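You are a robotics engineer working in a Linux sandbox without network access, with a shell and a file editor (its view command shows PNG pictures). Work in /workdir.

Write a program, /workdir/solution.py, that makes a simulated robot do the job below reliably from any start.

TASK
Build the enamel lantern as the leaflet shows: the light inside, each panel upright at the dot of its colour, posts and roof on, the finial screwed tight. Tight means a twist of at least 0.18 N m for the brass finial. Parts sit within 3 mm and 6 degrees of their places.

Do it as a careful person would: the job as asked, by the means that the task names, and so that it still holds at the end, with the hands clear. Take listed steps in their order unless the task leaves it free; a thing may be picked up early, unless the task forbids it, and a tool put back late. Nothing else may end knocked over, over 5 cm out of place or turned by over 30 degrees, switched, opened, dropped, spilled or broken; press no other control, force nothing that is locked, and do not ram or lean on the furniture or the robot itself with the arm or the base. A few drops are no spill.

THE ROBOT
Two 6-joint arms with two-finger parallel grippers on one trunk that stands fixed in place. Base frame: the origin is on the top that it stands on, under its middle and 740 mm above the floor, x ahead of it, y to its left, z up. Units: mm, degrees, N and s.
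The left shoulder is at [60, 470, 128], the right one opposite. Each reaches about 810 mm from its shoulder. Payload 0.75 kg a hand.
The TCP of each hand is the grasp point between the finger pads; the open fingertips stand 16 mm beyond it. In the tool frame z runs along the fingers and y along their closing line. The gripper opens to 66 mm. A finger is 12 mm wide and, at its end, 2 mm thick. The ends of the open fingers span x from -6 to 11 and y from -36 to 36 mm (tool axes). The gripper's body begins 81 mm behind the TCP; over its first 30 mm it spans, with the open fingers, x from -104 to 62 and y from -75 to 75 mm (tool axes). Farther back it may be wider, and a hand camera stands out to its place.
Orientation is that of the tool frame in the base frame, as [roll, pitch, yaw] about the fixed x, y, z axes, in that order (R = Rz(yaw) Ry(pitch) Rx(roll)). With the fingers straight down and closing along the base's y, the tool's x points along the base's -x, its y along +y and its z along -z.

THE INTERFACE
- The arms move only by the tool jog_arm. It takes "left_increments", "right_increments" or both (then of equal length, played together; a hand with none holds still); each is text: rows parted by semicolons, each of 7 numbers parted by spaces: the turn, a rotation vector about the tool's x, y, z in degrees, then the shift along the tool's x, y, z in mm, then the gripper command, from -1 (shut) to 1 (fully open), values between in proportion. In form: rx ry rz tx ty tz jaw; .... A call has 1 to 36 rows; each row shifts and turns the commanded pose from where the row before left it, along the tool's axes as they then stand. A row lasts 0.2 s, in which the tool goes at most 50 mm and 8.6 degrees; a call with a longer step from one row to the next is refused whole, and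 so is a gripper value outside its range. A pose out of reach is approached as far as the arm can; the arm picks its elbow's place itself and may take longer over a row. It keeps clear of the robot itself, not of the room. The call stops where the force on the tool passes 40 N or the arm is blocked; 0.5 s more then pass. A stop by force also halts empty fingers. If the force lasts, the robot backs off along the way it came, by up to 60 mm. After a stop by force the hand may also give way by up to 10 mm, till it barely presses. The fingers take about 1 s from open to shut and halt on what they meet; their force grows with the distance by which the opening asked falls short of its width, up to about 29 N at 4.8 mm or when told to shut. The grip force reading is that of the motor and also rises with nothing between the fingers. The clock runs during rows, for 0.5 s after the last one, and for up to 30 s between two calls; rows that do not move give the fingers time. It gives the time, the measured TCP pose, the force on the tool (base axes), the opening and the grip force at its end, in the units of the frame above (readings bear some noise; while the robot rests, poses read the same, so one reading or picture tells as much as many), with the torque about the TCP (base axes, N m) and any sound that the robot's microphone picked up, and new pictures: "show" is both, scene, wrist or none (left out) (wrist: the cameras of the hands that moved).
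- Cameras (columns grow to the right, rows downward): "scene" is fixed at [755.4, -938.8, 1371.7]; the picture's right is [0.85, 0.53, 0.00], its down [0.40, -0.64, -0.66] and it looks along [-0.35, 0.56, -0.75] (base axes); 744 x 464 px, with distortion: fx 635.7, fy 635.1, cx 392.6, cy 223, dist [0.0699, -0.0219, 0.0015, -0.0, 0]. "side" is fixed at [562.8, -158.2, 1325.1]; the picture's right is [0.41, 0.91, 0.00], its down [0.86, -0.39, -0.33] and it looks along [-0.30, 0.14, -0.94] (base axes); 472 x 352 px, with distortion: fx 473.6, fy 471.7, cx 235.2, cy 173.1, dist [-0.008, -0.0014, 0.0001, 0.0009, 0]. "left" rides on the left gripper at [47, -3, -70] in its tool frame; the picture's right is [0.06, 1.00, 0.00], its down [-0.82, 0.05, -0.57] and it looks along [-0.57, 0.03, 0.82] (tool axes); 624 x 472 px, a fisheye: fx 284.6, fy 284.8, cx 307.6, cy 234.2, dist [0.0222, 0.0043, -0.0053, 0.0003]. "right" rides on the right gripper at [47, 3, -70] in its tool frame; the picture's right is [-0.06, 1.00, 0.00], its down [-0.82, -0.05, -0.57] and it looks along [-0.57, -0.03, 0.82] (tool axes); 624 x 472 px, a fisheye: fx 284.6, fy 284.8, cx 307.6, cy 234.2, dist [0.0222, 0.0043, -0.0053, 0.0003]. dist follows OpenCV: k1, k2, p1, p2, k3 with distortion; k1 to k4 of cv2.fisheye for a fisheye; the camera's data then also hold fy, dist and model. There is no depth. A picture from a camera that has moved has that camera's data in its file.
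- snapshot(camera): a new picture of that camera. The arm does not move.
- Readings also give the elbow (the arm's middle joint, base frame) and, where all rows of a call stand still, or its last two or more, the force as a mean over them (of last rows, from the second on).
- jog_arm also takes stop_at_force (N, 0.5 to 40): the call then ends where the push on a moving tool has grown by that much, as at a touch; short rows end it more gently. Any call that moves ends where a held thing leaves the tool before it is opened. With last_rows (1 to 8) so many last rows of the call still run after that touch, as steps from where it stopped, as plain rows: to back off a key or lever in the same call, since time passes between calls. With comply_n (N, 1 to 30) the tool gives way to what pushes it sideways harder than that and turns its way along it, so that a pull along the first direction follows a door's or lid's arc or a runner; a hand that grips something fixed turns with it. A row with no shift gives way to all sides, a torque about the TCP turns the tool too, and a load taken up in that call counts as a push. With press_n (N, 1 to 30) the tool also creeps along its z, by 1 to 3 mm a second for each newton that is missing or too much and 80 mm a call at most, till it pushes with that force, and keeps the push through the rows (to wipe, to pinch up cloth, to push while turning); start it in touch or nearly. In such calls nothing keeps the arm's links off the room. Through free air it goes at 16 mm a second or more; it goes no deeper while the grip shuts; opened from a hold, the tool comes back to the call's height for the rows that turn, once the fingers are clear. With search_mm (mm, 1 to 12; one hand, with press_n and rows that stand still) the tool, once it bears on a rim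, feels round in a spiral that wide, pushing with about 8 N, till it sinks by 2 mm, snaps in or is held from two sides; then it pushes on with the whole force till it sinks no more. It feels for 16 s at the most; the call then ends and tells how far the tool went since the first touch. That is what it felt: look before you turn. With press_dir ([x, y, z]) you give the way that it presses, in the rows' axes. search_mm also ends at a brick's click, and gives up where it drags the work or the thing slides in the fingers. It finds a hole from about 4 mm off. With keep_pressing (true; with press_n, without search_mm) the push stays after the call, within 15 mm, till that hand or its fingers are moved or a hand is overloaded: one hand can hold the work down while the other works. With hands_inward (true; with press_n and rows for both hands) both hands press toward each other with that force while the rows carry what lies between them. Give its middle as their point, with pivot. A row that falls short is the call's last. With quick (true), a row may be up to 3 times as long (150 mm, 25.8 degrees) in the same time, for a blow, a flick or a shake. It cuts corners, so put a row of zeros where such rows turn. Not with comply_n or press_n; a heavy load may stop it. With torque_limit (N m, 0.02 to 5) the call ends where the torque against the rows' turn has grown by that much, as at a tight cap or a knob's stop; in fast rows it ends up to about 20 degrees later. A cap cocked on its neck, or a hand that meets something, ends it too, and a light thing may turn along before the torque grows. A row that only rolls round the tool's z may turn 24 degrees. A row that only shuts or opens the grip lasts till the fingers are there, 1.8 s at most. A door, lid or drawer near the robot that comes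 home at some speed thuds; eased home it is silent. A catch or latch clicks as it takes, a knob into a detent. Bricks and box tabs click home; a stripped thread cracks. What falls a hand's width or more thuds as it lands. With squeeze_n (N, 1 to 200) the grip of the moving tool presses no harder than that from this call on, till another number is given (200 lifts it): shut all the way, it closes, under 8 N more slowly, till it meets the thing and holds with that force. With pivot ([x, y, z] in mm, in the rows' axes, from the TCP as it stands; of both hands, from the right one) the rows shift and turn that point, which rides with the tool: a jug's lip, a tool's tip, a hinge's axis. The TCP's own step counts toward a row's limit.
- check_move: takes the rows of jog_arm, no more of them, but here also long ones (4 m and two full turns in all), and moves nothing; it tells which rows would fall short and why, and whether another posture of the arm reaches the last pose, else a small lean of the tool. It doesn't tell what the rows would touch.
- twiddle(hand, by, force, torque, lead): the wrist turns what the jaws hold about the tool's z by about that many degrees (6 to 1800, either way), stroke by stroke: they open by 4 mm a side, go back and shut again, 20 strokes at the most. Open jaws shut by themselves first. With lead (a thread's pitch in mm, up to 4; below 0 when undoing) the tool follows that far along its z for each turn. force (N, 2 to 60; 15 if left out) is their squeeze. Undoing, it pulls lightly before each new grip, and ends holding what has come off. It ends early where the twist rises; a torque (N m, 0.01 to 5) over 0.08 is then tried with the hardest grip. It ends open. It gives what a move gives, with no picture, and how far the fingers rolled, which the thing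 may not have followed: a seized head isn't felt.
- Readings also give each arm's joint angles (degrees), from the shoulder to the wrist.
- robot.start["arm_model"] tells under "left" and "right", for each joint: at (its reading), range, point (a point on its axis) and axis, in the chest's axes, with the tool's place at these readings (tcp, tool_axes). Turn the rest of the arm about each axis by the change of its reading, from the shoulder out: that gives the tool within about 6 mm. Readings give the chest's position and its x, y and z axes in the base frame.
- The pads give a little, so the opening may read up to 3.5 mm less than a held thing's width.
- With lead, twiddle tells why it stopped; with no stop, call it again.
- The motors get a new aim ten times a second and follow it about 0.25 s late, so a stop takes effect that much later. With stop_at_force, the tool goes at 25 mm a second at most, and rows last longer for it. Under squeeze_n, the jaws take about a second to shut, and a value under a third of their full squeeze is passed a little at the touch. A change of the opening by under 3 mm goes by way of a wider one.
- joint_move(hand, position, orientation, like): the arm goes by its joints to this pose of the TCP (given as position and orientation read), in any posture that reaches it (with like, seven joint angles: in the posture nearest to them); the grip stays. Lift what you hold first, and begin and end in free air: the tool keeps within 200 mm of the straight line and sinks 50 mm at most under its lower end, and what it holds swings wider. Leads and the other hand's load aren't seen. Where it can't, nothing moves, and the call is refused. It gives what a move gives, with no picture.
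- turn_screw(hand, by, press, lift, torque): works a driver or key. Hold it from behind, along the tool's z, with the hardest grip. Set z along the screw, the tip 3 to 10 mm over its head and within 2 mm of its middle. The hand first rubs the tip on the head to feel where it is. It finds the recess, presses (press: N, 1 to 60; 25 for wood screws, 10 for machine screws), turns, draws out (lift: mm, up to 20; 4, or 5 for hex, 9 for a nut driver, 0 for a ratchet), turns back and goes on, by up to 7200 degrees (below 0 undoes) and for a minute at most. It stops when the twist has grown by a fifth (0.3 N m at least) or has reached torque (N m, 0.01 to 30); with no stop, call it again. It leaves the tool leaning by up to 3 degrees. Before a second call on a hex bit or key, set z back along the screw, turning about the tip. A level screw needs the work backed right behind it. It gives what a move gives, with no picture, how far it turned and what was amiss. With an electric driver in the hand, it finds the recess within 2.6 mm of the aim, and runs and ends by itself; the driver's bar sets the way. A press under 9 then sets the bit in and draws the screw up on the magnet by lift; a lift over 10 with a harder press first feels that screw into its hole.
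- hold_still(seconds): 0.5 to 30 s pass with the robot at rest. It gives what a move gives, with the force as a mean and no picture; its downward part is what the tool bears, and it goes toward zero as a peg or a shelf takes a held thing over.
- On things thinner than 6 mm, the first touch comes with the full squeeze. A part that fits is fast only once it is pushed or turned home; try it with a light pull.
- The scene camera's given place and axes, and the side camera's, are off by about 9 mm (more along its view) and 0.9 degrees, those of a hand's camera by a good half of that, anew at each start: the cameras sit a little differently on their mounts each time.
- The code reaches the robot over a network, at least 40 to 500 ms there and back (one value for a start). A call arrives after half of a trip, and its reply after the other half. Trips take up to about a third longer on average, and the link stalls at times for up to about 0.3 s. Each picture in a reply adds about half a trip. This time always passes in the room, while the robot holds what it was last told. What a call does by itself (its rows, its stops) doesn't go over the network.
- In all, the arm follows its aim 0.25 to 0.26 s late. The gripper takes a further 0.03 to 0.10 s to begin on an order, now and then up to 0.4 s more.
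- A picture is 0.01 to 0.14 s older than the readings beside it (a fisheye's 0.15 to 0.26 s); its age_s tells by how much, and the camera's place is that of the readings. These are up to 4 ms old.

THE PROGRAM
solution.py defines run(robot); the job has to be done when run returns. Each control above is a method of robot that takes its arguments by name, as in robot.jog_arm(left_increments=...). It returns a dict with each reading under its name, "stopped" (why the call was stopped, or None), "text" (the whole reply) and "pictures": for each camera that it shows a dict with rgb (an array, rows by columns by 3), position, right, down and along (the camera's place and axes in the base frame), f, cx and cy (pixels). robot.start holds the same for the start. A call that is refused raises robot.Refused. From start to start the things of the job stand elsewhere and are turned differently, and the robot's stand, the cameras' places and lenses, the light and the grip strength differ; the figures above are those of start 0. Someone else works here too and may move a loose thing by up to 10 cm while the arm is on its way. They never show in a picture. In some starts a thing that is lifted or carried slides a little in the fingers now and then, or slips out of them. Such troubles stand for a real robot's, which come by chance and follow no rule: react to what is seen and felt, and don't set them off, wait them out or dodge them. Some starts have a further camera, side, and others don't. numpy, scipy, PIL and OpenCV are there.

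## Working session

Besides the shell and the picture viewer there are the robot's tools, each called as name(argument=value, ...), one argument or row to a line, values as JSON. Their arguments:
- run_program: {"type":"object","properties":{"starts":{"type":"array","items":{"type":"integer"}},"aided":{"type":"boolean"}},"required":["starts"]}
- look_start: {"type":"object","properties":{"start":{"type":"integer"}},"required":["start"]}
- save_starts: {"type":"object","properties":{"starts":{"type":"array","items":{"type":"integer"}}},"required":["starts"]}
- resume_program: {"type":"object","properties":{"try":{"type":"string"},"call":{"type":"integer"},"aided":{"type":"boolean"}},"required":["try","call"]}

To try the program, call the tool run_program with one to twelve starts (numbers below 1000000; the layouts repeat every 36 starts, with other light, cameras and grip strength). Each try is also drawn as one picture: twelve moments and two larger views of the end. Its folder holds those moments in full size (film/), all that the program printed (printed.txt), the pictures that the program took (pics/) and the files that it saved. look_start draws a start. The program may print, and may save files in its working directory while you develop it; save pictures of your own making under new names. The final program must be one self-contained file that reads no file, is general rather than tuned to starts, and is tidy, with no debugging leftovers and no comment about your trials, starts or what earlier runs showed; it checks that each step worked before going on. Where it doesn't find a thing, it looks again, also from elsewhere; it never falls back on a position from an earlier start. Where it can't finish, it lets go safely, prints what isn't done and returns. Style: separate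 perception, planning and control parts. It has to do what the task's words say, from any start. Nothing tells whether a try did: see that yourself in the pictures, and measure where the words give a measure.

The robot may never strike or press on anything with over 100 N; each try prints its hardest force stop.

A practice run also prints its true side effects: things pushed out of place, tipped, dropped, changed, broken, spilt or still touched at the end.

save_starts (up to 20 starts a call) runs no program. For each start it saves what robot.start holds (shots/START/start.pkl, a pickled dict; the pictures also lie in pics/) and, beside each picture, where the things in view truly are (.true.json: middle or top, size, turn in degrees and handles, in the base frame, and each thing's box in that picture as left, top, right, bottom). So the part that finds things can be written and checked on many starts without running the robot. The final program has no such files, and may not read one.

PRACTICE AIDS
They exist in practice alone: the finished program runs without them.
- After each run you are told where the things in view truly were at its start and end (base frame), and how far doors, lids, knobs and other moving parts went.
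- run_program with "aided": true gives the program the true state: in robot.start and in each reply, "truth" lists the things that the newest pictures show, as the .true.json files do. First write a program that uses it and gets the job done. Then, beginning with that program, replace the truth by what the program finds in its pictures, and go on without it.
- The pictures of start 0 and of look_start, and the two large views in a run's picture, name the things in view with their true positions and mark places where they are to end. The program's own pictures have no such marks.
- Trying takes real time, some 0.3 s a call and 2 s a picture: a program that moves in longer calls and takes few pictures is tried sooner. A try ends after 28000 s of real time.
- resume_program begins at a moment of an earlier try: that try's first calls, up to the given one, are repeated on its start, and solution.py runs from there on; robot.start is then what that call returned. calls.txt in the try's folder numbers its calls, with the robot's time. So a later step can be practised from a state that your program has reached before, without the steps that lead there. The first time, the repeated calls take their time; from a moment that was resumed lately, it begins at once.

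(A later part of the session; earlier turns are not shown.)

```bash
cd /workdir && cat src/40_perception.py
```

```text
# ----------------------------------------------------------------------------------------------
# Perception
# ----------------------------------------------------------------------------------------------

def sample(image, pixels):
    """The image's values at pixels given as an array of rows by columns by 2."""
    return cv2.remap(image, pixels.astype(np.float32), None, cv2.INTER_LINEAR, borderMode=cv2.BORDER_REPLICATE)


def hue_within(hue, low, high, soft):
    return ramp(abs(wrapped(hue - (low + high) / 2)), (high - low) / 2 + soft, (high - low) / 2)


# How much a pixel looks like each material, from its hue, saturation and value.
COLOURS = {
    "brass": lambda h, s, v: hue_within(h, 30, 62, 8) * ramp(s, 0.3, 0.5) * ramp(v, 0.15, 0.3),
    "gleam": lambda h, s, v: ramp(v - cv2.GaussianBlur(v, (0, 0), 3), -0.02, 0.12),
    "grey": lambda h, s, v: np.maximum(ramp(s, 0.22, 0.12), ramp(v, 0.3, 0.2)),
    "red": lambda h, s, v: hue_within(h, -14, 12, 8) * ramp(s, 0.25, 0.45) * ramp(v, 0.1, 0.2),
    "lacquer": lambda h, s, v: hue_within(h, -14, 8, 14) * ramp(s, 0.3, 0.55) * ramp(v, 0.03, 0.08),
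    "blue": lambda h, s, v: hue_within(h, 215, 260, 12) * ramp(s, 0.25, 0.45) * ramp(v, 0.05, 0.12),
    "teal": lambda h, s, v: hue_within(h, 158, 195, 10) * ramp(s, 0.35, 0.6) * ramp(v, 0.05, 0.12),
    "cream": lambda h, s, v: hue_within(h, 33, 65, 10) * ramp(s, 0.55, 0.42) * ramp(s, 0.03, 0.1) * ramp(v, 0.4, 0.55),
    "pale": lambda h, s, v: (ramp(s, 0.5, 0.38) * ramp(v, 0.5, 0.68)
                             * (1 - hue_within(h, 100, 180, 20) * ramp(s, 0.1, 0.2))),
    "yellow": lambda h, s, v: hue_within(h, 38, 62, 8) * ramp(s, 0.2, 0.4) * ramp(v, 0.12, 0.25),
    "enamel": lambda h, s, v: np.max([COLOURS[name](h, s, v) for name in ("brass", "blue", "teal")], 0),
}
ENAMELS = tuple(PANELS)
LEANS = sorted(np.arange(-8, 8.1, 0.25), key=abs)


class View:
    """A hand camera's picture and where it was taken."""

    def __init__(self, arm, joints, opening, picture):
        self.arm, self.joints, self.opening = arm, joints, opening
        self.rgb = np.asarray(picture["rgb"], np.float32)
        self.focal = np.array([picture["f"], picture["fy"]])
        self.centre = np.array([picture["cx"], picture["cy"]])
        self.distortion = np.r_[np.asarray(picture["dist"])[::-1], 1]
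        self.colours = {}
        self.refresh()

    def refresh(self):
        """Takes over the arm's present calibration."""
        self.tool = self.arm.pose(self.joints)
        self.camera = self.tool @ self.arm.mount
        self.eye = self.camera[:3, 3]
        blind = np.ones(self.rgb.shape[:2], np.uint8)
        cv2.circle(blind, tuple(map(int, self.centre)), int(1.14 * self.focal[0]), 0, -1)
        blind[[0, -1]] = blind[:, [0, -1]] = 1
        self.field = 1 - cv2.dilate(blind, np.ones((9, 9))).astype(np.float32)
        for outline in Fingers(self.opening).outlines():
            cv2.fillPoly(blind, [np.round(self.project(carry(self.tool, outline))).astype(np.int32)], 1)
        self.clear = 1 - cv2.dilate(blind, np.ones((9, 9))).astype(np.float32)

    def project(self, points):
        seen = (points - self.eye) @ self.camera[:3, :3]
        radius = np.hypot(seen[..., 0], seen[..., 1]) + 1e-9
        angle = np.minimum(np.arctan2(radius, seen[..., 2]), 1.7)
        scale = angle * np.polyval(self.distortion, angle * angle) / radius
        return seen[..., :2] * scale[..., None] * self.focal + self.centre

    def shows(self, points, blockers=()):
        """Which points are in the picture and hidden neither by a finger nor by these solids."""
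        pixels = self.project(points)[None]
        between = abs((points - self.tool[:3, 3]) @ self.tool[:3, 1]) < self.opening / 2 + 2
        shown = np.where(between, sample(self.field, pixels)[0], sample(self.clear, pixels)[0]) > 0.5
        for solid in blockers:
            shown &= ~solid.hides(self.eye, points)
        return shown

    def edges_of(self, shape, pose, blockers):
        edges = shape.edges(carry(inv(pose), self.eye))
        return edges.where(self.shows(carry(pose, edges.points), blockers)) if len(edges.points) else edges

    def colour(self, name):
        if name not in self.colours:
            smooth = cv2.GaussianBlur(self.rgb / 255, (0, 0), 0.7)
            hsv = cv2.split(cv2.cvtColor(smooth, cv2.COLOR_RGB2HSV))
            self.colours[name] = COLOURS[name](*hsv).astype(np.float32)
        return self.colours[name]

    @cached_property
    def detail(self):
        """The picture's fine pattern, whatever the light."""
        shade = np.log(self.rgb + 20)
        return np.tanh(6 * (cv2.GaussianBlur(shade, (0, 0), 0.8) - cv2.GaussianBlur(shade, (0, 0), 3)))

    def normals(self, edges, pose):
        """The edges' pixels, and the outward normals there."""
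        pixels = self.project(carry(pose, edges.points))
        along = unit(self.project(carry(pose, edges.points + 0.05 * edges.along)) - pixels)
        outward = self.project(carry(pose, edges.points + 0.05 * edges.outward)) - pixels
        normals = along[:, ::-1] * [-1, 1]
        return pixels, normals * np.where((normals * outward).sum(1) < 0, -1, 1)[:, None]

    def find_edges(self, edges, pixels, normals, reach):
        """Seeks an edge along each normal: how far off it lies in pixels, and its contrast."""
        step, span = 0.25, 3
        offsets = np.arange(-reach - 1, reach + 1.01, step)
        across = normals[:, None, ::-1] * [-1, 1]
        line = pixels[:, None] + offsets[:, None] * normals[:, None]
        profile = sum(cv2.remap(self.rgb, (line + k * across).astype(np.float32), None, cv2.INTER_CUBIC,
                                borderMode=cv2.BORDER_REPLICATE) for k in (-1, 0, 1)) / 3
        drop = edges.drop((profile[:, :-2 * span] - profile[:, 2 * span:]).swapaxes(0, 1)).T
        offsets = offsets[span:-span]
        middle = drop[:, 1:-1]
        peaks = np.where((middle >= drop[:, :-2]) & (middle > drop[:, 2:]), middle, 0)
        best = (peaks * np.exp(-0.5 * (offsets[1:-1] / (0.8 * reach)) ** 2)).argmax(1)
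        rows = np.arange(len(best))
        before, at, after = (drop[rows, best + k] for k in range(3))
        fine = np.clip(0.5 * (before - after) / np.minimum(before - 2 * at + after, -1e-6), -1, 1)
        return offsets[best + 1] + step * fine, peaks[rows, best]


class Fit(namedtuple("Fit", "pose sought share support information")):
    """sought: the number of edge samples in view; share: the part of them that were found where the
    pose puts them; support: their number, weighed by how sharp and how near they are; information:
    the inverse covariance of the pose's twist about the pivot."""

    @property
    def confirms(self):
        return self.share > 0.45 and self.support > 15

    @property
    def refutes(self):
        return self.share < 0.35 and self.sought > 60


WIDE = (7, 5, 4, 3, 2, 1.5, 1.5)  # how far from a shape its edges are sought, round by round, in pixels


def fit_edges(shape, guess, views, spread, reaches=WIDE, blockers=(), pivot=None, masked=True):
    """Moves a shape from the guess till its edges lie on those in the views.

    The pose is expected to differ from the guess by a twist of about `spread`, in the frame `pivot`
    (else its own)."""
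    pivot = guess if pivot is None else pivot
    inner, state = inv(pivot) @ guess, np.zeros(6)
    information = stiffness = np.diag(1 / np.square(spread))
    noise = 0.5 if len(views) == 1 else 1.0
    errors, sought = np.zeros(0), 0
    for step, reach in enumerate(reaches):
        pose = pivot @ motion(state) @ inner
        if step in (0, 3):
            shown = [view.edges_of(shape, pose, blockers) if masked else shape.edges(None) for view in views]
        matches, sought = [], sum(len(edges.points) for edges in shown)
        for view, edges in zip(views, shown):
            if len(edges.points):
                pixels, normals = view.normals(edges, pose)
                offsets, contrast = view.find_edges(edges, pixels, normals, reach)
                good = contrast > 9
                matches.append((view, edges.points[good], (pixels + offsets[:, None] * normals)[good],
                                normals[good], ramp(contrast[good], 0, 35)))
        if not sum(len(match[1]) for match in matches):
            return Fit(pose, sought, 0.0, 0, stiffness)

        moved = np.array([pivot @ motion(state + nudge) @ inner for nudge in 0.01 * np.eye(7, 6, -1)])
        misses = np.hstack([((view.project(carry_each(moved, points)) - pixels) * normals).sum(2)
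                            for view, points, pixels, normals, _ in matches])
        errors, slopes = misses[0], (misses[1:] - misses[0]).T / 0.01
        trust = np.concatenate([match[4] for match in matches])
        change = np.zeros(6)
        for scale in (0.6, 0.4, 0.3, 0.25, 0.25):
            weights = trust / (1 + ((errors + slopes @ change) / (2 * noise * scale * reach)) ** 2) / noise ** 2
            information = slopes.T @ (weights[:, None] * slopes) + stiffness
            change = -np.linalg.solve(information, slopes.T @ (weights * errors) + stiffness @ state)
        state, errors = state + change, errors + slopes @ change
    support = trust @ np.exp(-0.5 * (errors / noise) ** 2)
    share = (abs(errors) < 1.5 * noise).sum() / sought
    return Fit(pivot @ motion(state) @ inner, sought, share, support, information)


def search(marks, views, stances, low, high, step=2.5, known=(), count=4, apart=10):
    """The best places for a shape's marks between two corners (x, y), as a list of poses.

    Each stance is a pose at x = y = 0.  The outlines of the known solids are left out of the pictures."""
    margin = int(max(norm(carry(stance, points)[:, :2], axis=1).max()
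                     for stance in stances for _, _, points in marks) / step) + 2
    xs, ys = (np.arange(a - margin * step, b + (margin + 1) * step, step) for a, b in zip(low, high))
    cells = np.stack(np.meshgrid(xs, ys, [0.0], indexing="ij"), -1)[:, :, 0]
    size = len(xs) - 2 * margin, len(ys) - 2 * margin
    masks = [uncovered(view, known) for view in views]
    names = sorted({name for name, _, _ in marks})
    layers = {}

    def layer(level):
        if level not in layers:
            pixels = [view.project(cells + level * step * Z) for view in views]
            seen = [sample(mask, p) for mask, p in zip(masks, pixels)]
            total = np.maximum(sum(seen), min(2, len(views)))
            layers[level] = {name: sum(s * sample(view.colour(name), p)
                                       for view, p, s in zip(views, pixels, seen)) / total for name in names}
        return layers[level]

    scores = np.zeros((len(stances), *size), np.float32)
    for score, stance in zip(scores, stances):
        for name, weight, points in marks:
            places = np.round(carry(stance, points) / step).astype(int) + [margin, margin, 0]
            score += weight / len(places) * sum(layer(k)[name][i:i + size[0], j:j + size[1]] for i, j, k in places)
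    cells, found = cells[margin:-margin, margin:-margin], []
    while len(found) < count and scores.max() > 0:
        index, i, j = np.unravel_index(scores.argmax(), scores.shape)
        found.append(shifted(stances[index], cells[i, j]))
        near = norm(cells - cells[i, j], axis=2) < apart
        for score, stance in zip(scores, stances):
            if angle_between(stance[:3, 2], stances[index][:3, 2]) < 20:
                score[near] = 0
    return found


def marks_score(marks, poses, views, masks):
    """For each pose of a shape, how well the views show the colours that mark it."""
    scores = np.zeros(len(poses))
    for name, weight, points in marks:
        pixels = [view.project(carry_each(poses, points)) for view in views]
        seen = [sample(mask, p) for mask, p in zip(masks, pixels)]
        shown = sum(s * sample(view.colour(name), p) for view, p, s in zip(views, pixels, seen))
        scores += weight * (shown / np.maximum(sum(seen), min(2, len(views)))).mean(1)
    return scores


def face_pixels(points, poses, view):
    """For each pose of a panel, where the view shows these points of its near face."""
    behind = ((view.eye - poses[:, :3, 3]) * poses[:, :3, 0]).sum(1) < 0
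    return view.project(carry_each(np.where(behind[:, None, None], poses @ spun(180), poses), points))


def imprints(panel, poses, view):
    """For each pose, the fine pattern that the view shows on the panel's near face, as a unit vector."""
    return unit(sample(view.detail, face_pixels(panel.PATTERN, poses, view)).reshape(len(poses), -1))


def picture_score(panel, poses, view):
    """For each pose, how well the view correlates with the picture on the panel's near face."""
    opponents = np.array([[0.4, 1, 0.6], [0.4, -1, 0.6], [0.4, 0, -1.2]], np.float32)
    seen = sample(view.rgb, face_pixels(panel.FACE, poses, view)).reshape(-1, *panel.picture.shape)
    seen, painted, scores = seen @ opponents, panel.picture[None] @ opponents, 0
    for axes in ((1, 2), 1):  # against the whole face's mean colour, and against each row's
        a, b = (values - values.mean(axes, keepdims=True) for values in (seen, painted))
        scores += 0.5 * (a * b).sum((1, 2, 3)) / np.sqrt((a * a).sum((1, 2, 3)) * (b * b).sum() + 1e3)
    return scores


def outline_score(shape, poses, view, blockers):
    """For each of some poses near the first, how much sharper the view is across the edges than along them."""
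    edges = view.edges_of(shape, poses[0], blockers)
    if not len(edges.points):
        return np.zeros(len(poses))
    normals, pixels = view.normals(edges, poses[0])[1], view.project(carry_each(poses, edges.points))
    across, along = (sample(view.rgb, pixels - step) - sample(view.rgb, pixels + step)
                     for step in (normals, normals[:, ::-1] * [-1, 1]))
    drop = edges.drop(across) - 0.7 * norm(along, axis=2)
    return (drop / (abs(drop) + 25)).mean(1)


def shake(score, centre, width, rounds):
    """Shakes a twist, less and less, toward where it scores best: (score, twist)."""
    chance, scatter = np.random.default_rng(0), np.diag(np.square(width))
    for _ in range(rounds):
        trials = np.vstack([centre, chance.multivariate_normal(centre, scatter, 160)])
        scores = score(trials)
        best = np.argsort(scores)[-16:]
        steps, centre = trials[best] - centre, trials[best].mean(0)
        scatter = 0.25 * scatter + 0.9 * np.cov(steps.T) + 0.1 * steps.T @ steps / len(steps)
    return scores[best].mean(), centre


def polish(shape, pose, views, spread, known=()):
    """Moves a pose to where the shape's marks score best: (score, pose)."""
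    masks = [uncovered(view, known) for view in views]
    pivot, inner = pose @ frame(position=shape.middle), frame(position=-shape.middle)
    score, best = shake(lambda trials: marks_score(shape.marks, pivot @ motions(trials) @ inner, views, masks)
                        - 0.004 * ((trials / spread) ** 2).sum(1), np.zeros(6), spread, 10)
< truncated line 277 >

# colours and outline tell, from 0 to about 1, how much what is seen there looks like the part.
Sighting = namedtuple("Sighting", "pose colours outline")


def track(part, guess, view, spread, pivot=None, blockers=(), imprint=None):
    """Finds a part in one view, where it has moved from the guess by a twist of about `spread` in the
    frame `pivot` (else about its middle).  A panel's imprint from a like view keeps edges that lie
    behind it from being taken for its own."""
    spread = np.array(spread, float)
    pivot = guess @ frame(position=part.middle) if pivot is None else pivot
    inner, weight = inv(pivot) @ guess, 0.3 if part.picture is None else 1.0
    marks, foot = (shown_marks(marks, guess, view, blockers)
                   for marks in (part.marks, part.foot_marks(carry(inv(guess), view.eye))))

    def colours(poses):
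        if part.picture is None:
            return marks_score(marks, poses, [view], [view.field])
        return picture_score(part, poses, view)

    def likeness(poses):
        if imprint is not None:
            return 0.5 * colours(poses) + 1.5 * imprints(part, poses, view) @ imprint
        return weight * colours(poses) + marks_score(foot, poses, [view], [view.field])

    def score(trials):
        poses = pivot @ motions(trials) @ inner
        return (likeness(poses) + 1.5 * outline_score(part, poses, view, blockers)
                - 0.05 * np.log1p(((5 * trials / (spread + 3)) ** 2).sum(1)) - 0.01 * ((trials / spread) ** 2).sum(1))

    trials = np.random.default_rng(0).normal(0, spread, (600, 6))
    scores, starts = likeness(pivot @ motions(trials) @ inner), [np.zeros(6)]
    for _ in range(2):
        starts.append(trials[scores.argmax()])
        scores[norm((trials - starts[-1]) / (spread + 1), axis=1) < 0.8] = -1
    width = np.minimum(spread, 0.7 + spread / 5)
    rough = max((shake(score, start, width, 5) for start in starts), key=lambda found: found[0])[1]
    pose = pivot @ motion(shake(score, rough, width / 3, 3)[1]) @ inner
    if imprint is None:
        pose = fit_edges(part, pose, [view], np.minimum(spread, 0.7), (2, 1.5, 1.5), blockers, pivot).pose
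    return Sighting(pose, colours(pose[None])[0], 1.5 * outline_score(part, pose[None], view, blockers)[0])


def light_slant(pose, view):
    """The pose of the light in the fingers, given one that is right about its top, which shows best."""
    shape, top = HangingLight(), frame(view.tool[:3, :3], carry(pose, LIGHT.height * Z))
    fits = [fit_edges(shape, top @ spun(slant, Y) @ inv(top) @ pose, [view], (1, 3, 1, 2, 1, 2), WIDE[2:], pivot=top)
            for slant in range(-18, 19, 3)]
    return max(fits, key=lambda fit: fit.support).pose


def uncovered(view, solids):
    """The part of a view that shows neither the fingers nor these solids."""
    mask = view.clear.copy()
    for solid in solids:
        hull = cv2.convexHull(np.round(view.project(solid.outline())).astype(np.int32))
        cv2.fillConvexPoly(mask, hull, 0)
        cv2.polylines(mask, [hull], True, 0, 3)
    return mask


def try_place(part, pose, views, known, slop):
    """Refines a place where a part may be: how well it then matches the views, and its pose."""
    score, rough = polish(part, pose, views, slop, known)
    if score < 0.4:
        return 0, pose
    fit = fit_edges(part, rough, views, slop, (9, 6, 4, 3, 2, 1.5), known, rough @ frame(position=part.middle))
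    sound = fit.share > 0.35 and angle_between(fit.pose[:3, 2], rough[:3, 2]) < 35
    return score + fit.share if sound else 0, fit.pose


def is_apart(part, pose, solids):
    return all(solid.distance(carry(pose, part.middle)) > 5 for solid in solids)


def find_parts(part, count, views, stances, low, high, known):
    """The poses of up to so many parts that the known solids do not account for."""
    found, before = [], -1
    while before < len(found) < count:
        before = len(found)
        for pose in search(part.marks, views, stances, low, high, 3.0, known, count + 5, 0.7 * part.width):
            if len(found) < count and is_apart(part, pose, known):
                slop = part.slop if pose[2, 2] > 0.99 else loose_slop(part)
                match, pose = try_place(part, pose, views, known, slop)
                if match > 1:
                    found.append(pose)
                    known = known + [solid.moved(pose) for solid in part.solids]
    return found


def loose_slop(part):
    return np.maximum(part.slop, (8, 8, 0, 4, 4, 4))


def tumble(part, pose, views, known):
    """The best fit of a round part about the middle of this pose, with its axis tried in many directions."""
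    middle = frame(position=part.middle)

    def fits(guesses, reaches):
        return sorted((fit_edges(part, guess, views, part.slop, reaches, known, guess @ middle) for guess in guesses),
                      key=lambda fit: -fit.support)

    tilts = np.degrees(np.arccos(np.linspace(1, -0.43, 60)))
    rough = fits([frame(turn(137.5 * k * Z) @ turn(tilt * Y), carry(pose, part.middle)) @ inv(middle)
                  for k, tilt in enumerate(tilts)], (8, 6, 4, 3))
    return fits([fit.pose for fit in rough[:6]], (6, 4, 3, 2, 1.5, 1.5))[0]


def find_stance(part, near, span, views, known):
    """The pose of a part that may lie any way round, within a span of a point; None if the views show none."""
    poses = search(part.marks, views, part.rests(fallen=True), near[:2] - span, near[:2] + span, known=known, count=12)
    poses = [pose for pose in poses if is_apart(part, pose, known)]
    match, pose = max((try_place(part, pose, views, known, loose_slop(part)) for pose in poses),
                      key=lambda tried: tried[0], default=(0, None))
    if match >= 1 and part.topples:
        fit = tumble(part, pose, views, known)
        log('  tumble', fit.share, fit.support)
        match, pose = 2 * fit.share, fit.pose
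    if match < 1:
        return None
    middle = frame(position=part.middle)
    if part.picture is not None:
        both = np.array([pose, pose @ middle @ spun(180, X) @ inv(middle)])
        pose = both[sum(picture_score(part, both, view) for view in views).argmax()]
    if pose[2, 2] > 0 and norm(pose[:2, 2]) * part.height < 5:
        return levelled(pose @ middle) @ inv(middle)
    return pose


def find_pushed(shape, pose, view, riders, known):
    """The pose of the base or the roof, which may have been pushed along the table with the parts
    that ride on it, each given with its pose on the shape; None if the view does not show it."""
    def fit_at(guess):
        blockers = known + [solid.moved(guess @ seat) for part, seat in riders for solid in part.solids]
        return fit_edges(shape, guess, [view], [0.4, 0.4, 3, 4, 4, 2], (5, 4, 3, 3, 2, 1.5, 1.5), blockers)

    place = pose[:3, 3] * [1, 1, 0]
    stances = [shifted(pose @ spun(yaw), -place) for yaw in range(-28, 30, 4)]
    marks = shape.marks + [(name, weight / 4, carry(seat, points)) for part, seat in riders if part is POST
                           for name, weight, points in part.marks]
    guesses = [pose, *search(marks, [view], stances, place[:2] - 120, place[:2] + 120, 2.0, known, count=8)]
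    fit = max(map(fit_at, guesses), key=lambda fit: fit.share * fit.support)
    return fit.pose if fit.share > 0.56 and fit.support > 40 else None


def plain_spots(views, known):
    """Points on the table round which the views show one even surface."""
    spots = grid(range(60, 331, 30), range(-390, 391, 30), [0])
    discs = spots[:, None] + rings((8, 16, 24), (TRAY_TOP / 2,), 16)
    unevenness = []
    for view in views:
        pixels = view.project(discs)
        seen = np.log(sample(cv2.GaussianBlur(view.rgb, (0, 0), 1.5), pixels) + 20)
        shown = sample(uncovered(view, known), pixels).min(1) > 0.5
        unevenness.append(np.where(shown, np.ptp(seen, axis=1).max(1), np.inf))
    return spots[np.sort(unevenness, axis=0)[1] < 0.22]


def colour_shares(points, facing, views, blockers):
    """How much these points on a flat face, with this normal, look like each of the enamel's colours."""
    total, weight = np.zeros(len(ENAMELS)), 1e-6
    for view in views:
        shown = view.shows(points, blockers) * ramp(abs(unit(view.eye - points) @ facing), 0.15, 0.6)
        total += [shown @ sample(view.colour(name), view.project(points)[None])[0] for name in ENAMELS]
        weight += shown.sum()
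    return total / weight


def deal_colours(shares):
    """Names the colour of each row of shares so that no colour comes more than twice."""
    rows, columns = linear_sum_assignment(np.repeat(shares, 2, axis=1), maximize=True)
    return [ENAMELS[column // 2] for column in columns]


def squared(part, held):
    """A part's pose in the tool frame as the shut fingers leave it: centred and flat on the pads."""
    pads = carry(inv(held), PAD)
    across = held[:3, 1] if isinstance(part, Panel) else unit(Y - held[1, 2] * held[:3, 2])
    across = across * np.sign(across[1])
    rotation = turn(unit(np.cross(across, Y)) * angle_between(across, Y)) @ held[:3, :3]
    position = PAD - rotation @ pads
    return frame(rotation, position * [1, 0, 1])


def shown_marks(marks, pose, view, blockers):
    """Those marks of a part at this pose that the view shows."""
    marks = [(name, weight, points[view.shows(carry(pose, points), blockers)]) for name, weight, points in marks]
    return [mark for mark in marks if len(mark[2])]


def presence(part, pose, view, blockers):
    """How much the view shows of a part's own colour at this pose, and how much of it is in view."""
    name, _, points = part.marks[0]
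    points = carry(pose, points)
    shown = view.shows(points, blockers)
    return np.array([shown @ sample(view.colour(name), view.project(points)[None])[0], shown.sum()]) / len(points)


def lean_scores(panel, pose, view, blockers):
    """For each of LEANS, how well the view shows the panel leaning by that much in its slot."""
    hinge = frame(position=panel.entry / 2 * Z)
    poses = np.array([pose @ hinge @ spun(lean, Y) @ inv(hinge) for lean in LEANS])
    shown = view.shows(carry(pose, panel.enamel), blockers).mean()
    return ramp(shown, 0.1, 0.5) * (0.5 * picture_score(panel, poses, view)
                                    + 1.5 * outline_score(panel, poses, view, blockers))


def roof_shift(view, base_pose, seat, blockers):
    """The twist by which the roof is off its seat, in a list that is empty unless the view shows roof and base."""
    base = fit_edges(BASE, base_pose, [view], [0.2, 0.2, 2, 1, 1, 2], WIDE[2:], blockers)
    roof = fit_edges(ROOF, base_pose @ seat, [view], [0.5, 0.5, 3, 1, 1, 2], WIDE[1:])
    return [twist(inv(base.pose @ seat) @ roof.pose)] if base.confirms and roof.confirms else []


def sight_mount(view):
    """The camera's place on the hand, as the outline of the fingers in this view tells it."""
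    fingers = Fingers(view.opening)
    edges = fingers.edges(None)
    shade = cv2.GaussianBlur(np.log(view.rgb.mean(2) + 15), (0, 0), 1.5)
    normals = view.normals(edges, view.tool)[1]
    offset = np.zeros(3)
    for step, steps in ((2.0, (7, 7, 13)), (0.6, (3, 3, 4))):
        lattice = np.array(list(itertools.product(*(range(-n, n + 1) for n in steps))))
        trials = offset + step * lattice @ view.arm.mount[:3, :3].T
        pixels = view.project(carry(view.tool, edges.points + trials[:, None]))
        rise = sample(shade, pixels + 2 * normals) - sample(shade, pixels - 2 * normals)
        offset = trials[np.clip(rise, -1, 1).mean(1).argmax()]
    pivot = shifted(view.camera, view.tool[:3, :3] @ offset)
    found = fit_edges(fingers, view.tool @ frame(position=offset), [view], [0.3] * 3 + [3] * 3,
                      pivot=pivot, masked=False)
    return found._replace(pose=inv(found.pose) @ view.camera)


def calibrate_mount(arm, views):
    """Sets the camera's place on the hand from the views that show the fingers well; tells if any does."""
    fits = [sight_mount(view) for view in views]
    good = [twist(inv(arm.mount) @ fit.pose) for fit in fits if fit.share > 0.6]
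    if good:
        arm.mount = arm.mount @ motion(np.median(good, 0))
        for view in views:
            view.refresh()
    return bool(good)


def calibrate_arms(arms, views, fits):
    """Sets the arms' errors so that all views show one base standing on the table.

    Returns that base's pose and how far each view is from it, in standard deviations."""
    mounts = [arm.mount for arm in arms]
    base = levelled(fits[0].pose)
    base[2, 3] = 0
    for floor in (0.7, 0.09, 0.09):
        seen = [inv(view.camera) @ nearest_turn(fit.pose, base, 60) for view, fit in zip(views, fits)]
        noise = np.diag(np.square([floor, floor, 0.06, 0.3, 0.3, 0.35]))
        whitening = [inv(np.linalg.cholesky(inv(fit.information) + noise)) for fit in fits]
        base, errors = adjust_arms(arms, mounts, base, list(zip(views, seen, whitening)))
        for view in views:
            view.refresh()
        fits = [fit_edges(Base(), base, [view], [1, 1, 1, 3, 3, 3]) for view in views]
    return base, errors


def adjust_arms(arms, mounts, base, sightings):
    """The least-squares step of calibrate_arms."""
    spread = np.array([1.5, 0.7, 0.5, 2.5, 1.2, 4, 4, 4, 3, 0.15, 0.15, 0.15, 0.5, 0.5, 0.8])

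    def apply(values):
        for arm, mount, own in zip(arms, mounts, values[3:].reshape(len(arms), -1) * spread):
            arm.offsets, arm.shift, arm.mount = own[:6], own[6:9], mount @ motion(own[9:])
        return base @ motion([0, 0, *values[:3], 0])

    def misses(values):
        moved = apply(values)
        return np.array([whitening @ twist(inv(view.arm.pose(view.joints) @ view.arm.mount @ pose) @ moved)
                         for view, pose, whitening in sightings])

    values = np.zeros(3 + len(arms) * len(spread))
    for loss in ("linear", "soft_l1", "cauchy"):
        values = least_squares(lambda v: np.r_[misses(v).ravel(), v[3:]], values, loss=loss, f_scale=2.5,
                               max_nfev=8).x
    errors = norm(misses(values), axis=1)
    return apply(values), errors


def spot_base(view, around, span):
    """Seeks the bare base within a span of a point, with an arm not yet calibrated: a fit, or None."""
    base = Base(with_rod=False)
    stances = [shifted(spun(yaw), z * Z) for yaw in range(0, 60, 4) for z in (-15, 0, 15)]
    for pose in search(base.marks, [view], stances, around[:2] - span, around[:2] + span, 2.0, count=5):
        pose = polish(base, pose, [view], [4, 4, 2, 3, 3, 6])[1]
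        fit = fit_edges(base, pose, [view], [4, 4, 4, 10, 10, 10], (4, 3, 3, 2, 2, 1.5, 1.5))
        if fit.share > 0.7 and fit.support > 110:
            return fit
    return None


def nearest_turn(pose, to, period):
    """The pose, turned about its z axis by whole periods to lie as near as can be to another."""
    apart = bearing((inv(pose) @ to)[:3, 0])
    return pose @ spun(apart - wrapped(apart, period))
```

```bash
cd /workdir && cat src/70_survey.py src/90_job.py
```

```text
# ----------------------------------------------------------------------------------------------
# Control: looking round
# ----------------------------------------------------------------------------------------------

class Surveyor:
    """Takes the cameras round and keeps the world up to date with what they see."""
    HALVES = {"right": ((-60, -440), (360, 40)), "left": ((-60, -40), (360, 440))}
    KIT = ((ANY_PANEL, 6, "right"), (POST, 6, "left"), (ROOF, 1, "left"), (LIGHT, 1, "right"), (FINIAL, 1, "right"))

    def __init__(self, hands, world):
        self.hands, self.world = hands, world
        self.hand = hands["left"]  # the one at work; the other is out of its way
        self.overviews = {}

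    def use(self, side):
        if self.hand.side != side:
            self.park()
            self.hand = self.hands[side]
        return self.hand

    def arms(self):
        """Both arms, the one at work first."""
        return sorted((hand.arm for hand in self.hands.values()), key=lambda arm: arm is not self.hand.arm)

    def park(self):
        self.hand.travel(self.hand.router(self.world), self.hand.arm.rest)

    def visit(self, postures):
        hand, router = self.hand, self.hand.router(self.world)
        if not postures:
            raise Trouble(f"the {hand.side} camera finds no place to look from")
        return [hand.travel(router, joints, look=True) for joints in tour(hand.joints, postures)]

    def look_round(self, target, distance, count, **angles):
        """Views of a point from so many sides."""
        self.hand.spread()
        return self.visit(viewpoints(self.hand.router(self.world), self.hand.joints, target, distance, count, **angles))

    def look_over(self, side, xs=(110, 240)):
        """Takes new views of this half of the table."""
        hand = self.use(side)
        hand.spread()
        router = Router(hand.arm, [TABLE, *FIXTURES, World.UNSEEN], FULL_OPENING)
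        self.overviews[side] = self.visit([joints for x in xs for joints in viewpoints(
            router, hand.joints, np.array([x, -245.0 * hand.arm.sign, 50]), 330, 3, leans=(-20, 0, 20))])

    def glimpse_base(self):
        """Finds the bare base roughly: the view that shows it, and its pose there."""
        for target in np.array([(230, 0, 20), (170, 60, 20), (280, -60, 20), (170, -60, 20), (280, 60, 20)], float):
            view, = self.look_round(target, 330, 1, leans=(0, 15))
            fit = spot_base(view, target, 150)
            if fit:
                return view, fit.pose
        raise Trouble("the base is nowhere to be seen")

    def sight_base(self, side):
        """Looks at the bare base from several sides, which also shows where the camera sits on the
        hand.  Returns the views that show the base, each with its fit."""
        hand = self.use(side)
        first, pose = self.glimpse_base()
        options = [first.joints] + look_options(hand.router(self.world), np.r_[pose[:2, 3], 20], 325)
        views = [first] + self.visit(spread_out(options, np.array(options) * [3, 1, 1, 1.5, 1, 0.5], 6)[1:])
        if not calibrate_mount(hand.arm, views):
            raise Trouble(f"the {side} camera does not show its fingers clearly")
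        found = [(view, fit) for view in views if (fit := spot_base(view, pose[:3, 3], 70))]
        if len(found) < 4:
            raise Trouble(f"the {side} camera does not show the base clearly")
        return found

    def calibrate(self):
        """Finds the errors of both arms, the base and its dots, and takes the first overviews."""
        found = []
        for side in self.hands:
            found += self.sight_base(side)
            self.look_over(side)
        views, fits = zip(*found)
        arms = [hand.arm for hand in self.hands.values()]
        pose, errors = calibrate_arms(arms, views, fits)
        log('cal', errors, twist(pose))
        if any(np.median([error for error, view in zip(errors, views) if view.arm is arm]) > 8 for arm in arms):
            raise Trouble("the views of the base do not agree")
        self.world.set_base(pose)
        self.world.dots = deal_colours(self.dot_shares(views))
        for view in itertools.chain(*self.overviews.values()):
            view.refresh()

    def dot_shares(self, views):
        pose = self.world.base_pose
        blockers = [BASE.rod.moved(pose), *self.world.thing_solids()]
        return np.array([colour_shares(carry(pose, BASE.dot(k)), Z, views, blockers) for k in range(6)])

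    def seek(self, part, count, side, stances):
        """The poses of so many parts that are not yet accounted for.  Looks on this side first, and
        takes more overviews, from other places, where those at hand do not do."""
        poses, sides = [], sorted(self.hands, key=lambda other: other != side)
        for xs, side in itertools.product(((110, 240), (170, 290)), sides):
            if xs != (110, 240) or side not in self.overviews:
                self.look_over(side, xs)
            known = self.world.solids() + [solid.moved(pose) for pose in poses for solid in part.solids]
            poses += find_parts(part, count - len(poses), self.overviews[side], stances, *self.HALVES[side], known)
            if len(poses) == count:
                return poses
        raise Trouble(f"a {part.name} is nowhere to be seen")

    def take_stock(self):
        world = self.world
        world.things = []
        for part, count, side in self.KIT:
            world.things += [Thing(part, pose) for pose in self.seek(part, count, side, part.rests())]
        views, panels = [*itertools.chain(*self.overviews.values())], world.loose(ANY_PANEL)
        shares = [colour_shares(carry(panel.pose, panel.part.enamel), panel.pose[:3, 0], views, world.solids(panel))
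                  for panel in panels]
        for panel, colour in zip(panels, deal_colours(shares)):
            panel.part = PANELS[colour]
        world.clutter = [thing.part.holder.moved(thing.pose) for thing in world.things if thing.part.holder]
        world.spots = plain_spots(views, world.solids())
        log('stock', world.dots, *[f"\n   {t} {t.middle} {t.pose[:3, 2]}" for t in world.things])

    def nearer_side(self, point):
        """The side whose arm is nearer to the point, with a bias for the one at work."""
        return min(self.arms(), key=lambda arm: norm(arm.shoulder - point) + 60 * (arm is not self.hand.arm)).side

    def inspect(self, thing, span):
        """Looks from near by and from three sides for a thing that may lie any way round."""
        part, middle = thing.part, thing.middle
        self.use(self.nearer_side(middle))
        views = self.look_round(middle, 145 + 2 * part.solids[0].half.max(), 3, leans=(-25, 0, 20), rolls=(-25, 0, 25))
        pose = find_stance(part, middle, span, views, self.world.solids(thing))
        if pose is not None:
            thing.pose, thing.lost = pose, False
        log('inspect', thing, pose is not None, thing.middle, thing.pose[:3, 2])

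    def locate(self, thing):
        """Finds a thing near where it was last seen, else anywhere on the table."""
        thing.lost = True
        self.inspect(thing, 45)
        if thing.lost:
            self.overviews = {}
            part = thing.part
            thing.pose, = self.seek(part, 1, self.nearer_side(thing.middle), part.rests(fallen=True))
            self.inspect(thing, 30)
        if thing.lost:
            raise Trouble(f"the {thing} cannot be made out")

    def see_base(self, view):
        """Finds the base anew, so that it is known as this hand sees it here."""
        world, load = self.world, self.hand.thing
        if load is not None and load.part is LIGHT:  # it hides the rod, which is what shows the tilt
            guess, spread = world.base_pose, (0.05, 0.05, 1, 3, 3, 2)
        else:
            guess, spread = world.anchor, (0.4, 0.4, 0.5, 2, 2, 1)
        fit = fit_edges(BASE, guess, [view], spread, (9, *WIDE), world.thing_solids())
        note('base', view, BASE, fit.pose)
        log('  base', fit.share, fit.support, fit.sought, twist(inv(world.base_pose) @ fit.pose))
        if fit.confirms:
            world.set_base(fit.pose, plainly=fit.support > 90)
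        return fit

    def see_roof(self, view, roof):
        fit = fit_edges(ROOF, roof.pose, [view], [0.5, 0.5, 2, 3, 3, 2], (9, *WIDE), self.world.thing_solids(roof))
        note('roof', view, ROOF, fit.pose)
        log('  roof', fit.share, fit.support, fit.sought, twist(inv(roof.pose) @ fit.pose))
        return fit

    def see_lantern(self, view):
        """Finds the lantern anew from above: by its base, or by its roof once that is on.  Where too
        little of it shows, it is taken to be where it was."""
        world, roof = self.world, self.world.roof
        fit = self.see_roof(view, roof) if roof else self.see_base(view)
        if fit.refutes:
            raise Trouble("the lantern is not where it was")
        if roof and fit.confirms:
            world.set_base(shifted(world.base_pose, fit.pose[:3, 3] - roof.pose[:3, 3]))
            world.set_seat(roof, fit.pose)

    def find_lantern(self):
        """Finds the lantern again where it may have been pushed."""
        world, hand, roof = self.world, self.hand, self.world.roof
        shape, pose = (ROOF, roof.pose) if roof else (BASE, world.base_pose)
        riders = [] if roof else world.riders()
        for distance in (300, 350):
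            views = self.look_round(pose[:3, 3] + 40 * Z, distance, 2, leans=(-30, -15, 0),
                                    asides=(-32, 32) if hand.thing else (0,))
            for view in reversed(views):
                load = [solid.moved(view.tool @ hand.held) for solid in hand.thing.part.solids] if hand.thing else []
                found = find_pushed(shape, pose, view, riders, load)
                log('find lantern', None if found is None else twist(inv(pose) @ found))
                if found is not None:
                    world.set_base(found @ inv(pose) @ world.base_pose)
                    return None if roof else self.turn_by_dots(views)
        raise Trouble("the base is nowhere to be seen")

    def turn_by_dots(self, views):
        """Gives the base, which looks the same every 60 degrees, the turn that its dots show."""
        world, shares = self.world, self.dot_shares(views)
        columns = [ENAMELS.index(colour) for colour in world.dots]
        sixths = max(range(-2, 4), key=lambda k: np.roll(shares, -k, 0)[range(6), columns].sum() - 0.3 * abs(k))
        world.set_base(world.base_pose @ spun(60 * sixths))

    def look_sides(self):
        """Views of the lantern's sides.  Once posts hide its far side, both cameras go round."""
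        for arm in self.arms()[:2 if self.world.fitted(Post) else 1]:
            self.use(arm.side)
            middle = carry(self.world.base_pose, 85 * Z)
            yield from self.look_round(middle, 250, 3, leans=(-35, -20), rolls=(-10, 0, 10))

    def lean_scores(self, view):
        world = self.world
        return np.array([lean_scores(panel.part, panel.pose, view, world.solids(panel))
                         for panel in world.fitted(Panel)]).reshape(-1, len(LEANS))

    def audit(self):
        """Looks the open lantern over and returns the panels that lean.  Parts that are gone count as lost."""
        world, leans, reds = self.world, 0, 0
        panels, posts = world.fitted(Panel), world.fitted(Post)
        for view in self.look_sides():
            if self.see_base(view).confirms:
                leans += self.lean_scores(view)
                reds += np.array([presence(POST, post.pose, view, world.solids(post)) for post in posts])
        if not np.any(leans):
            raise Trouble("the lantern is not where it was")
        log('leans', [(int(bearing(p.pose[:3, 3] - world.base_pose[:3, 3]) % 360), float(LEANS[s.argmax()] * np.sign(p.seat[:3, 0] @ p.seat[:3, 3])), round(float(s.max()), 1)) for p, s in zip(panels, leans)], 'reds', reds.T)
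        gone = [post for post, (red, shown) in zip(posts, reds) if shown > 0.5 and red < 0.25 * shown]
        gone += [panel for panel, scores in zip(panels, leans) if scores.max() < 0.6]
        for thing in gone:
            thing.seat, thing.lost = None, True
        if gone:
            raise Trouble(f"a {gone[0]} is gone from the lantern")
        return [panel for panel, scores in zip(panels, leans) if abs(LEANS[scores.argmax()]) > 1.4]

    def audit_roofed(self):
        """Finds how the roof sits, and returns the panels that plainly lean under it."""
        world, roof, leans, shifts = self.world, self.world.roof, 0, []
        roof.seat = spun(bearing(roof.seat[:3, 0])) @ frame(position=ROOF.SEAT * Z)
        for view in self.look_sides():
            lantern = Roofed(world.riders())
            fit = fit_edges(lantern, levelled(world.base_pose), [view], [0.4, 0.4, 1, 3, 3, 2], (9, *WIDE))
            if fit.confirms:
                world.set_base(fit.pose)
                leans += self.lean_scores(view)
                shifts += roof_shift(view, world.base_pose, roof.seat, world.thing_solids())
        if not shifts:
            raise Trouble("the lantern is not where it was")
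        world.set_seat(roof, roof.pose @ motion(np.median(shifts, 0)))
        margins = leans[:, np.abs(LEANS) > 3].max(1) - leans[:, np.abs(LEANS) < 2].max(1)
        log('roofed', margins, len(shifts), twist(roof.seat) - [0, 0, 0, 0, 0, ROOF.SEAT], wrapped(bearing(roof.seat[:3, 0]), 60))
        return [panel for panel, margin in zip(world.fitted(Panel), margins) if margin > 0.4]


# ----------------------------------------------------------------------------------------------
# The job
# ----------------------------------------------------------------------------------------------

class Job:
    """Does what is to be done next by the state of the world, so that it goes on from any mishap."""
    MISHAPS_IN_A_ROW, MISHAPS = 5, 20

    def __init__(self, robot):
        self.hands = {side: Hand(robot, side) for side in ("right", "left")}
        self.arms = {side: hand.arm for side, hand in self.hands.items()}
        for hand in self.hands.values():
            calibrate_mount(hand.arm, [hand.view()])
        self.world = World()
        self.surveyor = Surveyor(self.hands, self.world)
        self.fitter = Fitter(self.surveyor)
        self.steps, self.twist, self.checked = None, None, False
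        self.mishaps = 0  # since the last step that worked

    def fetch(self, part, way):
        """Gets a part of this kind into a hand that can lead it along the way."""
        world, surveyor, fitter = self.world, self.surveyor, self.fitter
        if part in (LIGHT, FINIAL) and world.loose(part)[0].home is None:
            surveyor.locate(world.loose(part)[0])
        for _ in range(3):
            plan = plan_fetch(self.arms.values(), world, world.loose(part), way)
            surveyor.use(plan.side)
            if part in (LIGHT, ROOF) and plan.way is way:  # once in the hand, these hide the rod
                surveyor.see_lantern(fitter.arrive(way[2] @ plan.spin @ plan.hold))
            fitter.pick(plan.thing, plan.hold)
            fitter.spin = plan.spin
            if plan.way is way:
                return
            log('staging', plan.side, plan.way[-1][:3, 3], angle_between(plan.hold[:3, 2], -Z))
            fitter.set_down(plan.way[-1])
        raise Trouble(f"the {part.name} cannot be brought to its place")

    def install(self, part, seat):
        if self.surveyor.hand.thing is None:
            if part is ROOF or part is POST and not self.world.fitted(Post):
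                self.set_upright()
            self.fetch(part, way_in(part, self.world.base_pose @ seat))
        self.fitter.lead_in(seat)
        self.fitter.put_home()

    def set_upright(self):
        """Straightens the panels that lean in their slots, till none does."""
        for _ in range(7):
            leaning = self.surveyor.audit()
            if not leaning:
                return
            for panel in leaning:
                self.fitter.straighten(panel)
        raise Trouble("a panel does not stay upright")

    def fault(self):
        """Looks the roofed lantern over and tells what is wrong with it, if anything."""
        leaning, roof = self.surveyor.audit_roofed(), self.world.roof
        if leaning:
            return f"a {leaning[0]} leans under the roof"
        if norm(roof.seat[:3, 3] - ROOF.SEAT * Z) > 3 or abs(wrapped(bearing(roof.seat[:3, 0]), 60)) > 5:
            return "the roof does not sit in its place"
        return None

    def check_roof(self):
        """Takes the roof off again if anything is wrong under it."""
        fault = self.fault()
        if fault:
            roof = self.world.roof
            way = way_down(roof.home, RUN_UP + TRAY_TOP)
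            plan = plan_transfer(self.arms.values(), self.world, [roof], way, ROOF.grips, 2)
            if plan is not None:
                self.surveyor.use(plan.side)
                self.fitter.pick(roof, plan.hold)
            raise Trouble(fault)
        self.checked = True

    def screw(self):
        """Screws the finial tight with the hand that is over it, else with one that reaches it."""
        finial, = self.world.fitted(Finial)
        way = way_down(finial.pose, FINIAL.run_up)
        if norm((self.surveyor.hand.pose - way[0] @ FINIAL.grips[0])[:3, 3]) > 15:
            choices = [(0, grip) for grip in FINIAL.grips]
            side, hold = plan_approach(self.surveyor.arms(), self.world, finial, way, choices, FULL_OPENING)
            self.surveyor.use(side).asked_opening = FULL_OPENING
            self.surveyor.see_lantern(self.fitter.arrive(way[0] @ hold))
        self.twist = Screwer(self.surveyor, finial).screw()

    def recover(self):
        """Gets clear after a mishap and finds out where things are now."""
        world, surveyor, hand = self.world, self.surveyor, self.surveyor.hand
        self.fitter.back_off()
        if hand.thing is not None and (self.mishaps > hand.thing.part.retries or not hand.firm):
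            self.fitter.put_back()
        surveyor.find_lantern()
        for thing in [thing for thing in world.things if thing.lost]:
            self.account_for(thing)

    def account_for(self, thing):
        """Finds a lost thing.  A panel or post that was last seen over its seat may have dropped into it."""
        if isinstance(thing.part, (Panel, Post)) and self.take_as_seated(thing, (12, 12, 60)):
            with contextlib.suppress(Trouble):
                self.surveyor.audit()
        if thing.lost:
            self.surveyor.locate(thing)
            self.take_as_seated(thing, (4, 4, 4))

    def take_as_seated(self, thing, leeway):
        """Gives an upright thing the open seat that it is this near to; tells if there is one."""
        for part, seat in self.open_steps():
            seat = self.world.base_pose @ seat
            off = inv(seat) @ thing.pose
            if part is thing.part and norm(off[:3, 3] / leeway) < 1 and off[2, 2] > 0.98:
                self.world.set_seat(thing, nearest_turn(seat, thing.pose, part.turns[1]))
                thing.lost = False
                return True
        return False

    def open_steps(self):
        return [(part, seat) for part, seat in self.steps if self.world.is_open(part, seat)]

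    def advance(self):
        """Does the next step."""
        if self.steps is None:
            self.surveyor.calibrate()
            self.surveyor.take_stock()
            self.steps = leaflet_steps(self.world, self.arms)
            return
        mark(self)
        if self.mishaps:
            self.recover()
        if self.world.roof and not self.checked:
            self.check_roof()
        elif self.open_steps():
            self.install(*self.open_steps()[0])
        else:
            self.screw()

    def build(self):
        """Builds the lantern; raises Trouble when the mishaps get too many."""
        spare = self.MISHAPS
        while self.twist is None:
            try:
                self.advance()
                self.mishaps = 0
            except Trouble as trouble:
                log('MISHAP', trouble)
                self.mishaps, spare = self.mishaps + 1, spare - 1
                if self.mishaps >= self.MISHAPS_IN_A_ROW or not spare:
                    raise
                print(f"Trying again: {trouble}.")
        mark(self)
        fault = self.fault()
        if fault:
            raise Trouble(fault)

    def clear_away(self):
        """Puts back what is still in the hand and takes the hand out of the way."""
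        hand = self.surveyor.hand
        if self.steps is not None:
            self.fitter.back_off()
        if hand.thing is not None:
            self.fitter.put_back()
        self.surveyor.park()

    def left_undone(self):
        if self.steps is None:
            return ["all of it"]
        undone = [f"fitting a {part.name}" for part, _ in self.open_steps()]
        return undone + ["tightening the finial"] * (not self.twist)


def run(robot):
    job = Job(robot)
    try:
        job.build()
        print(f"The lantern is built; its finial took a twist of {job.twist:.2f} N m.")
    except Trouble as trouble:
        print(f"The lantern is not finished: {trouble}.  Not done: {', '.join(job.left_undone()) or 'mending that'}.")
    try:
        job.clear_away()
    except Trouble as trouble:
        print(f"The hand could not be taken clear: {trouble}.")
```

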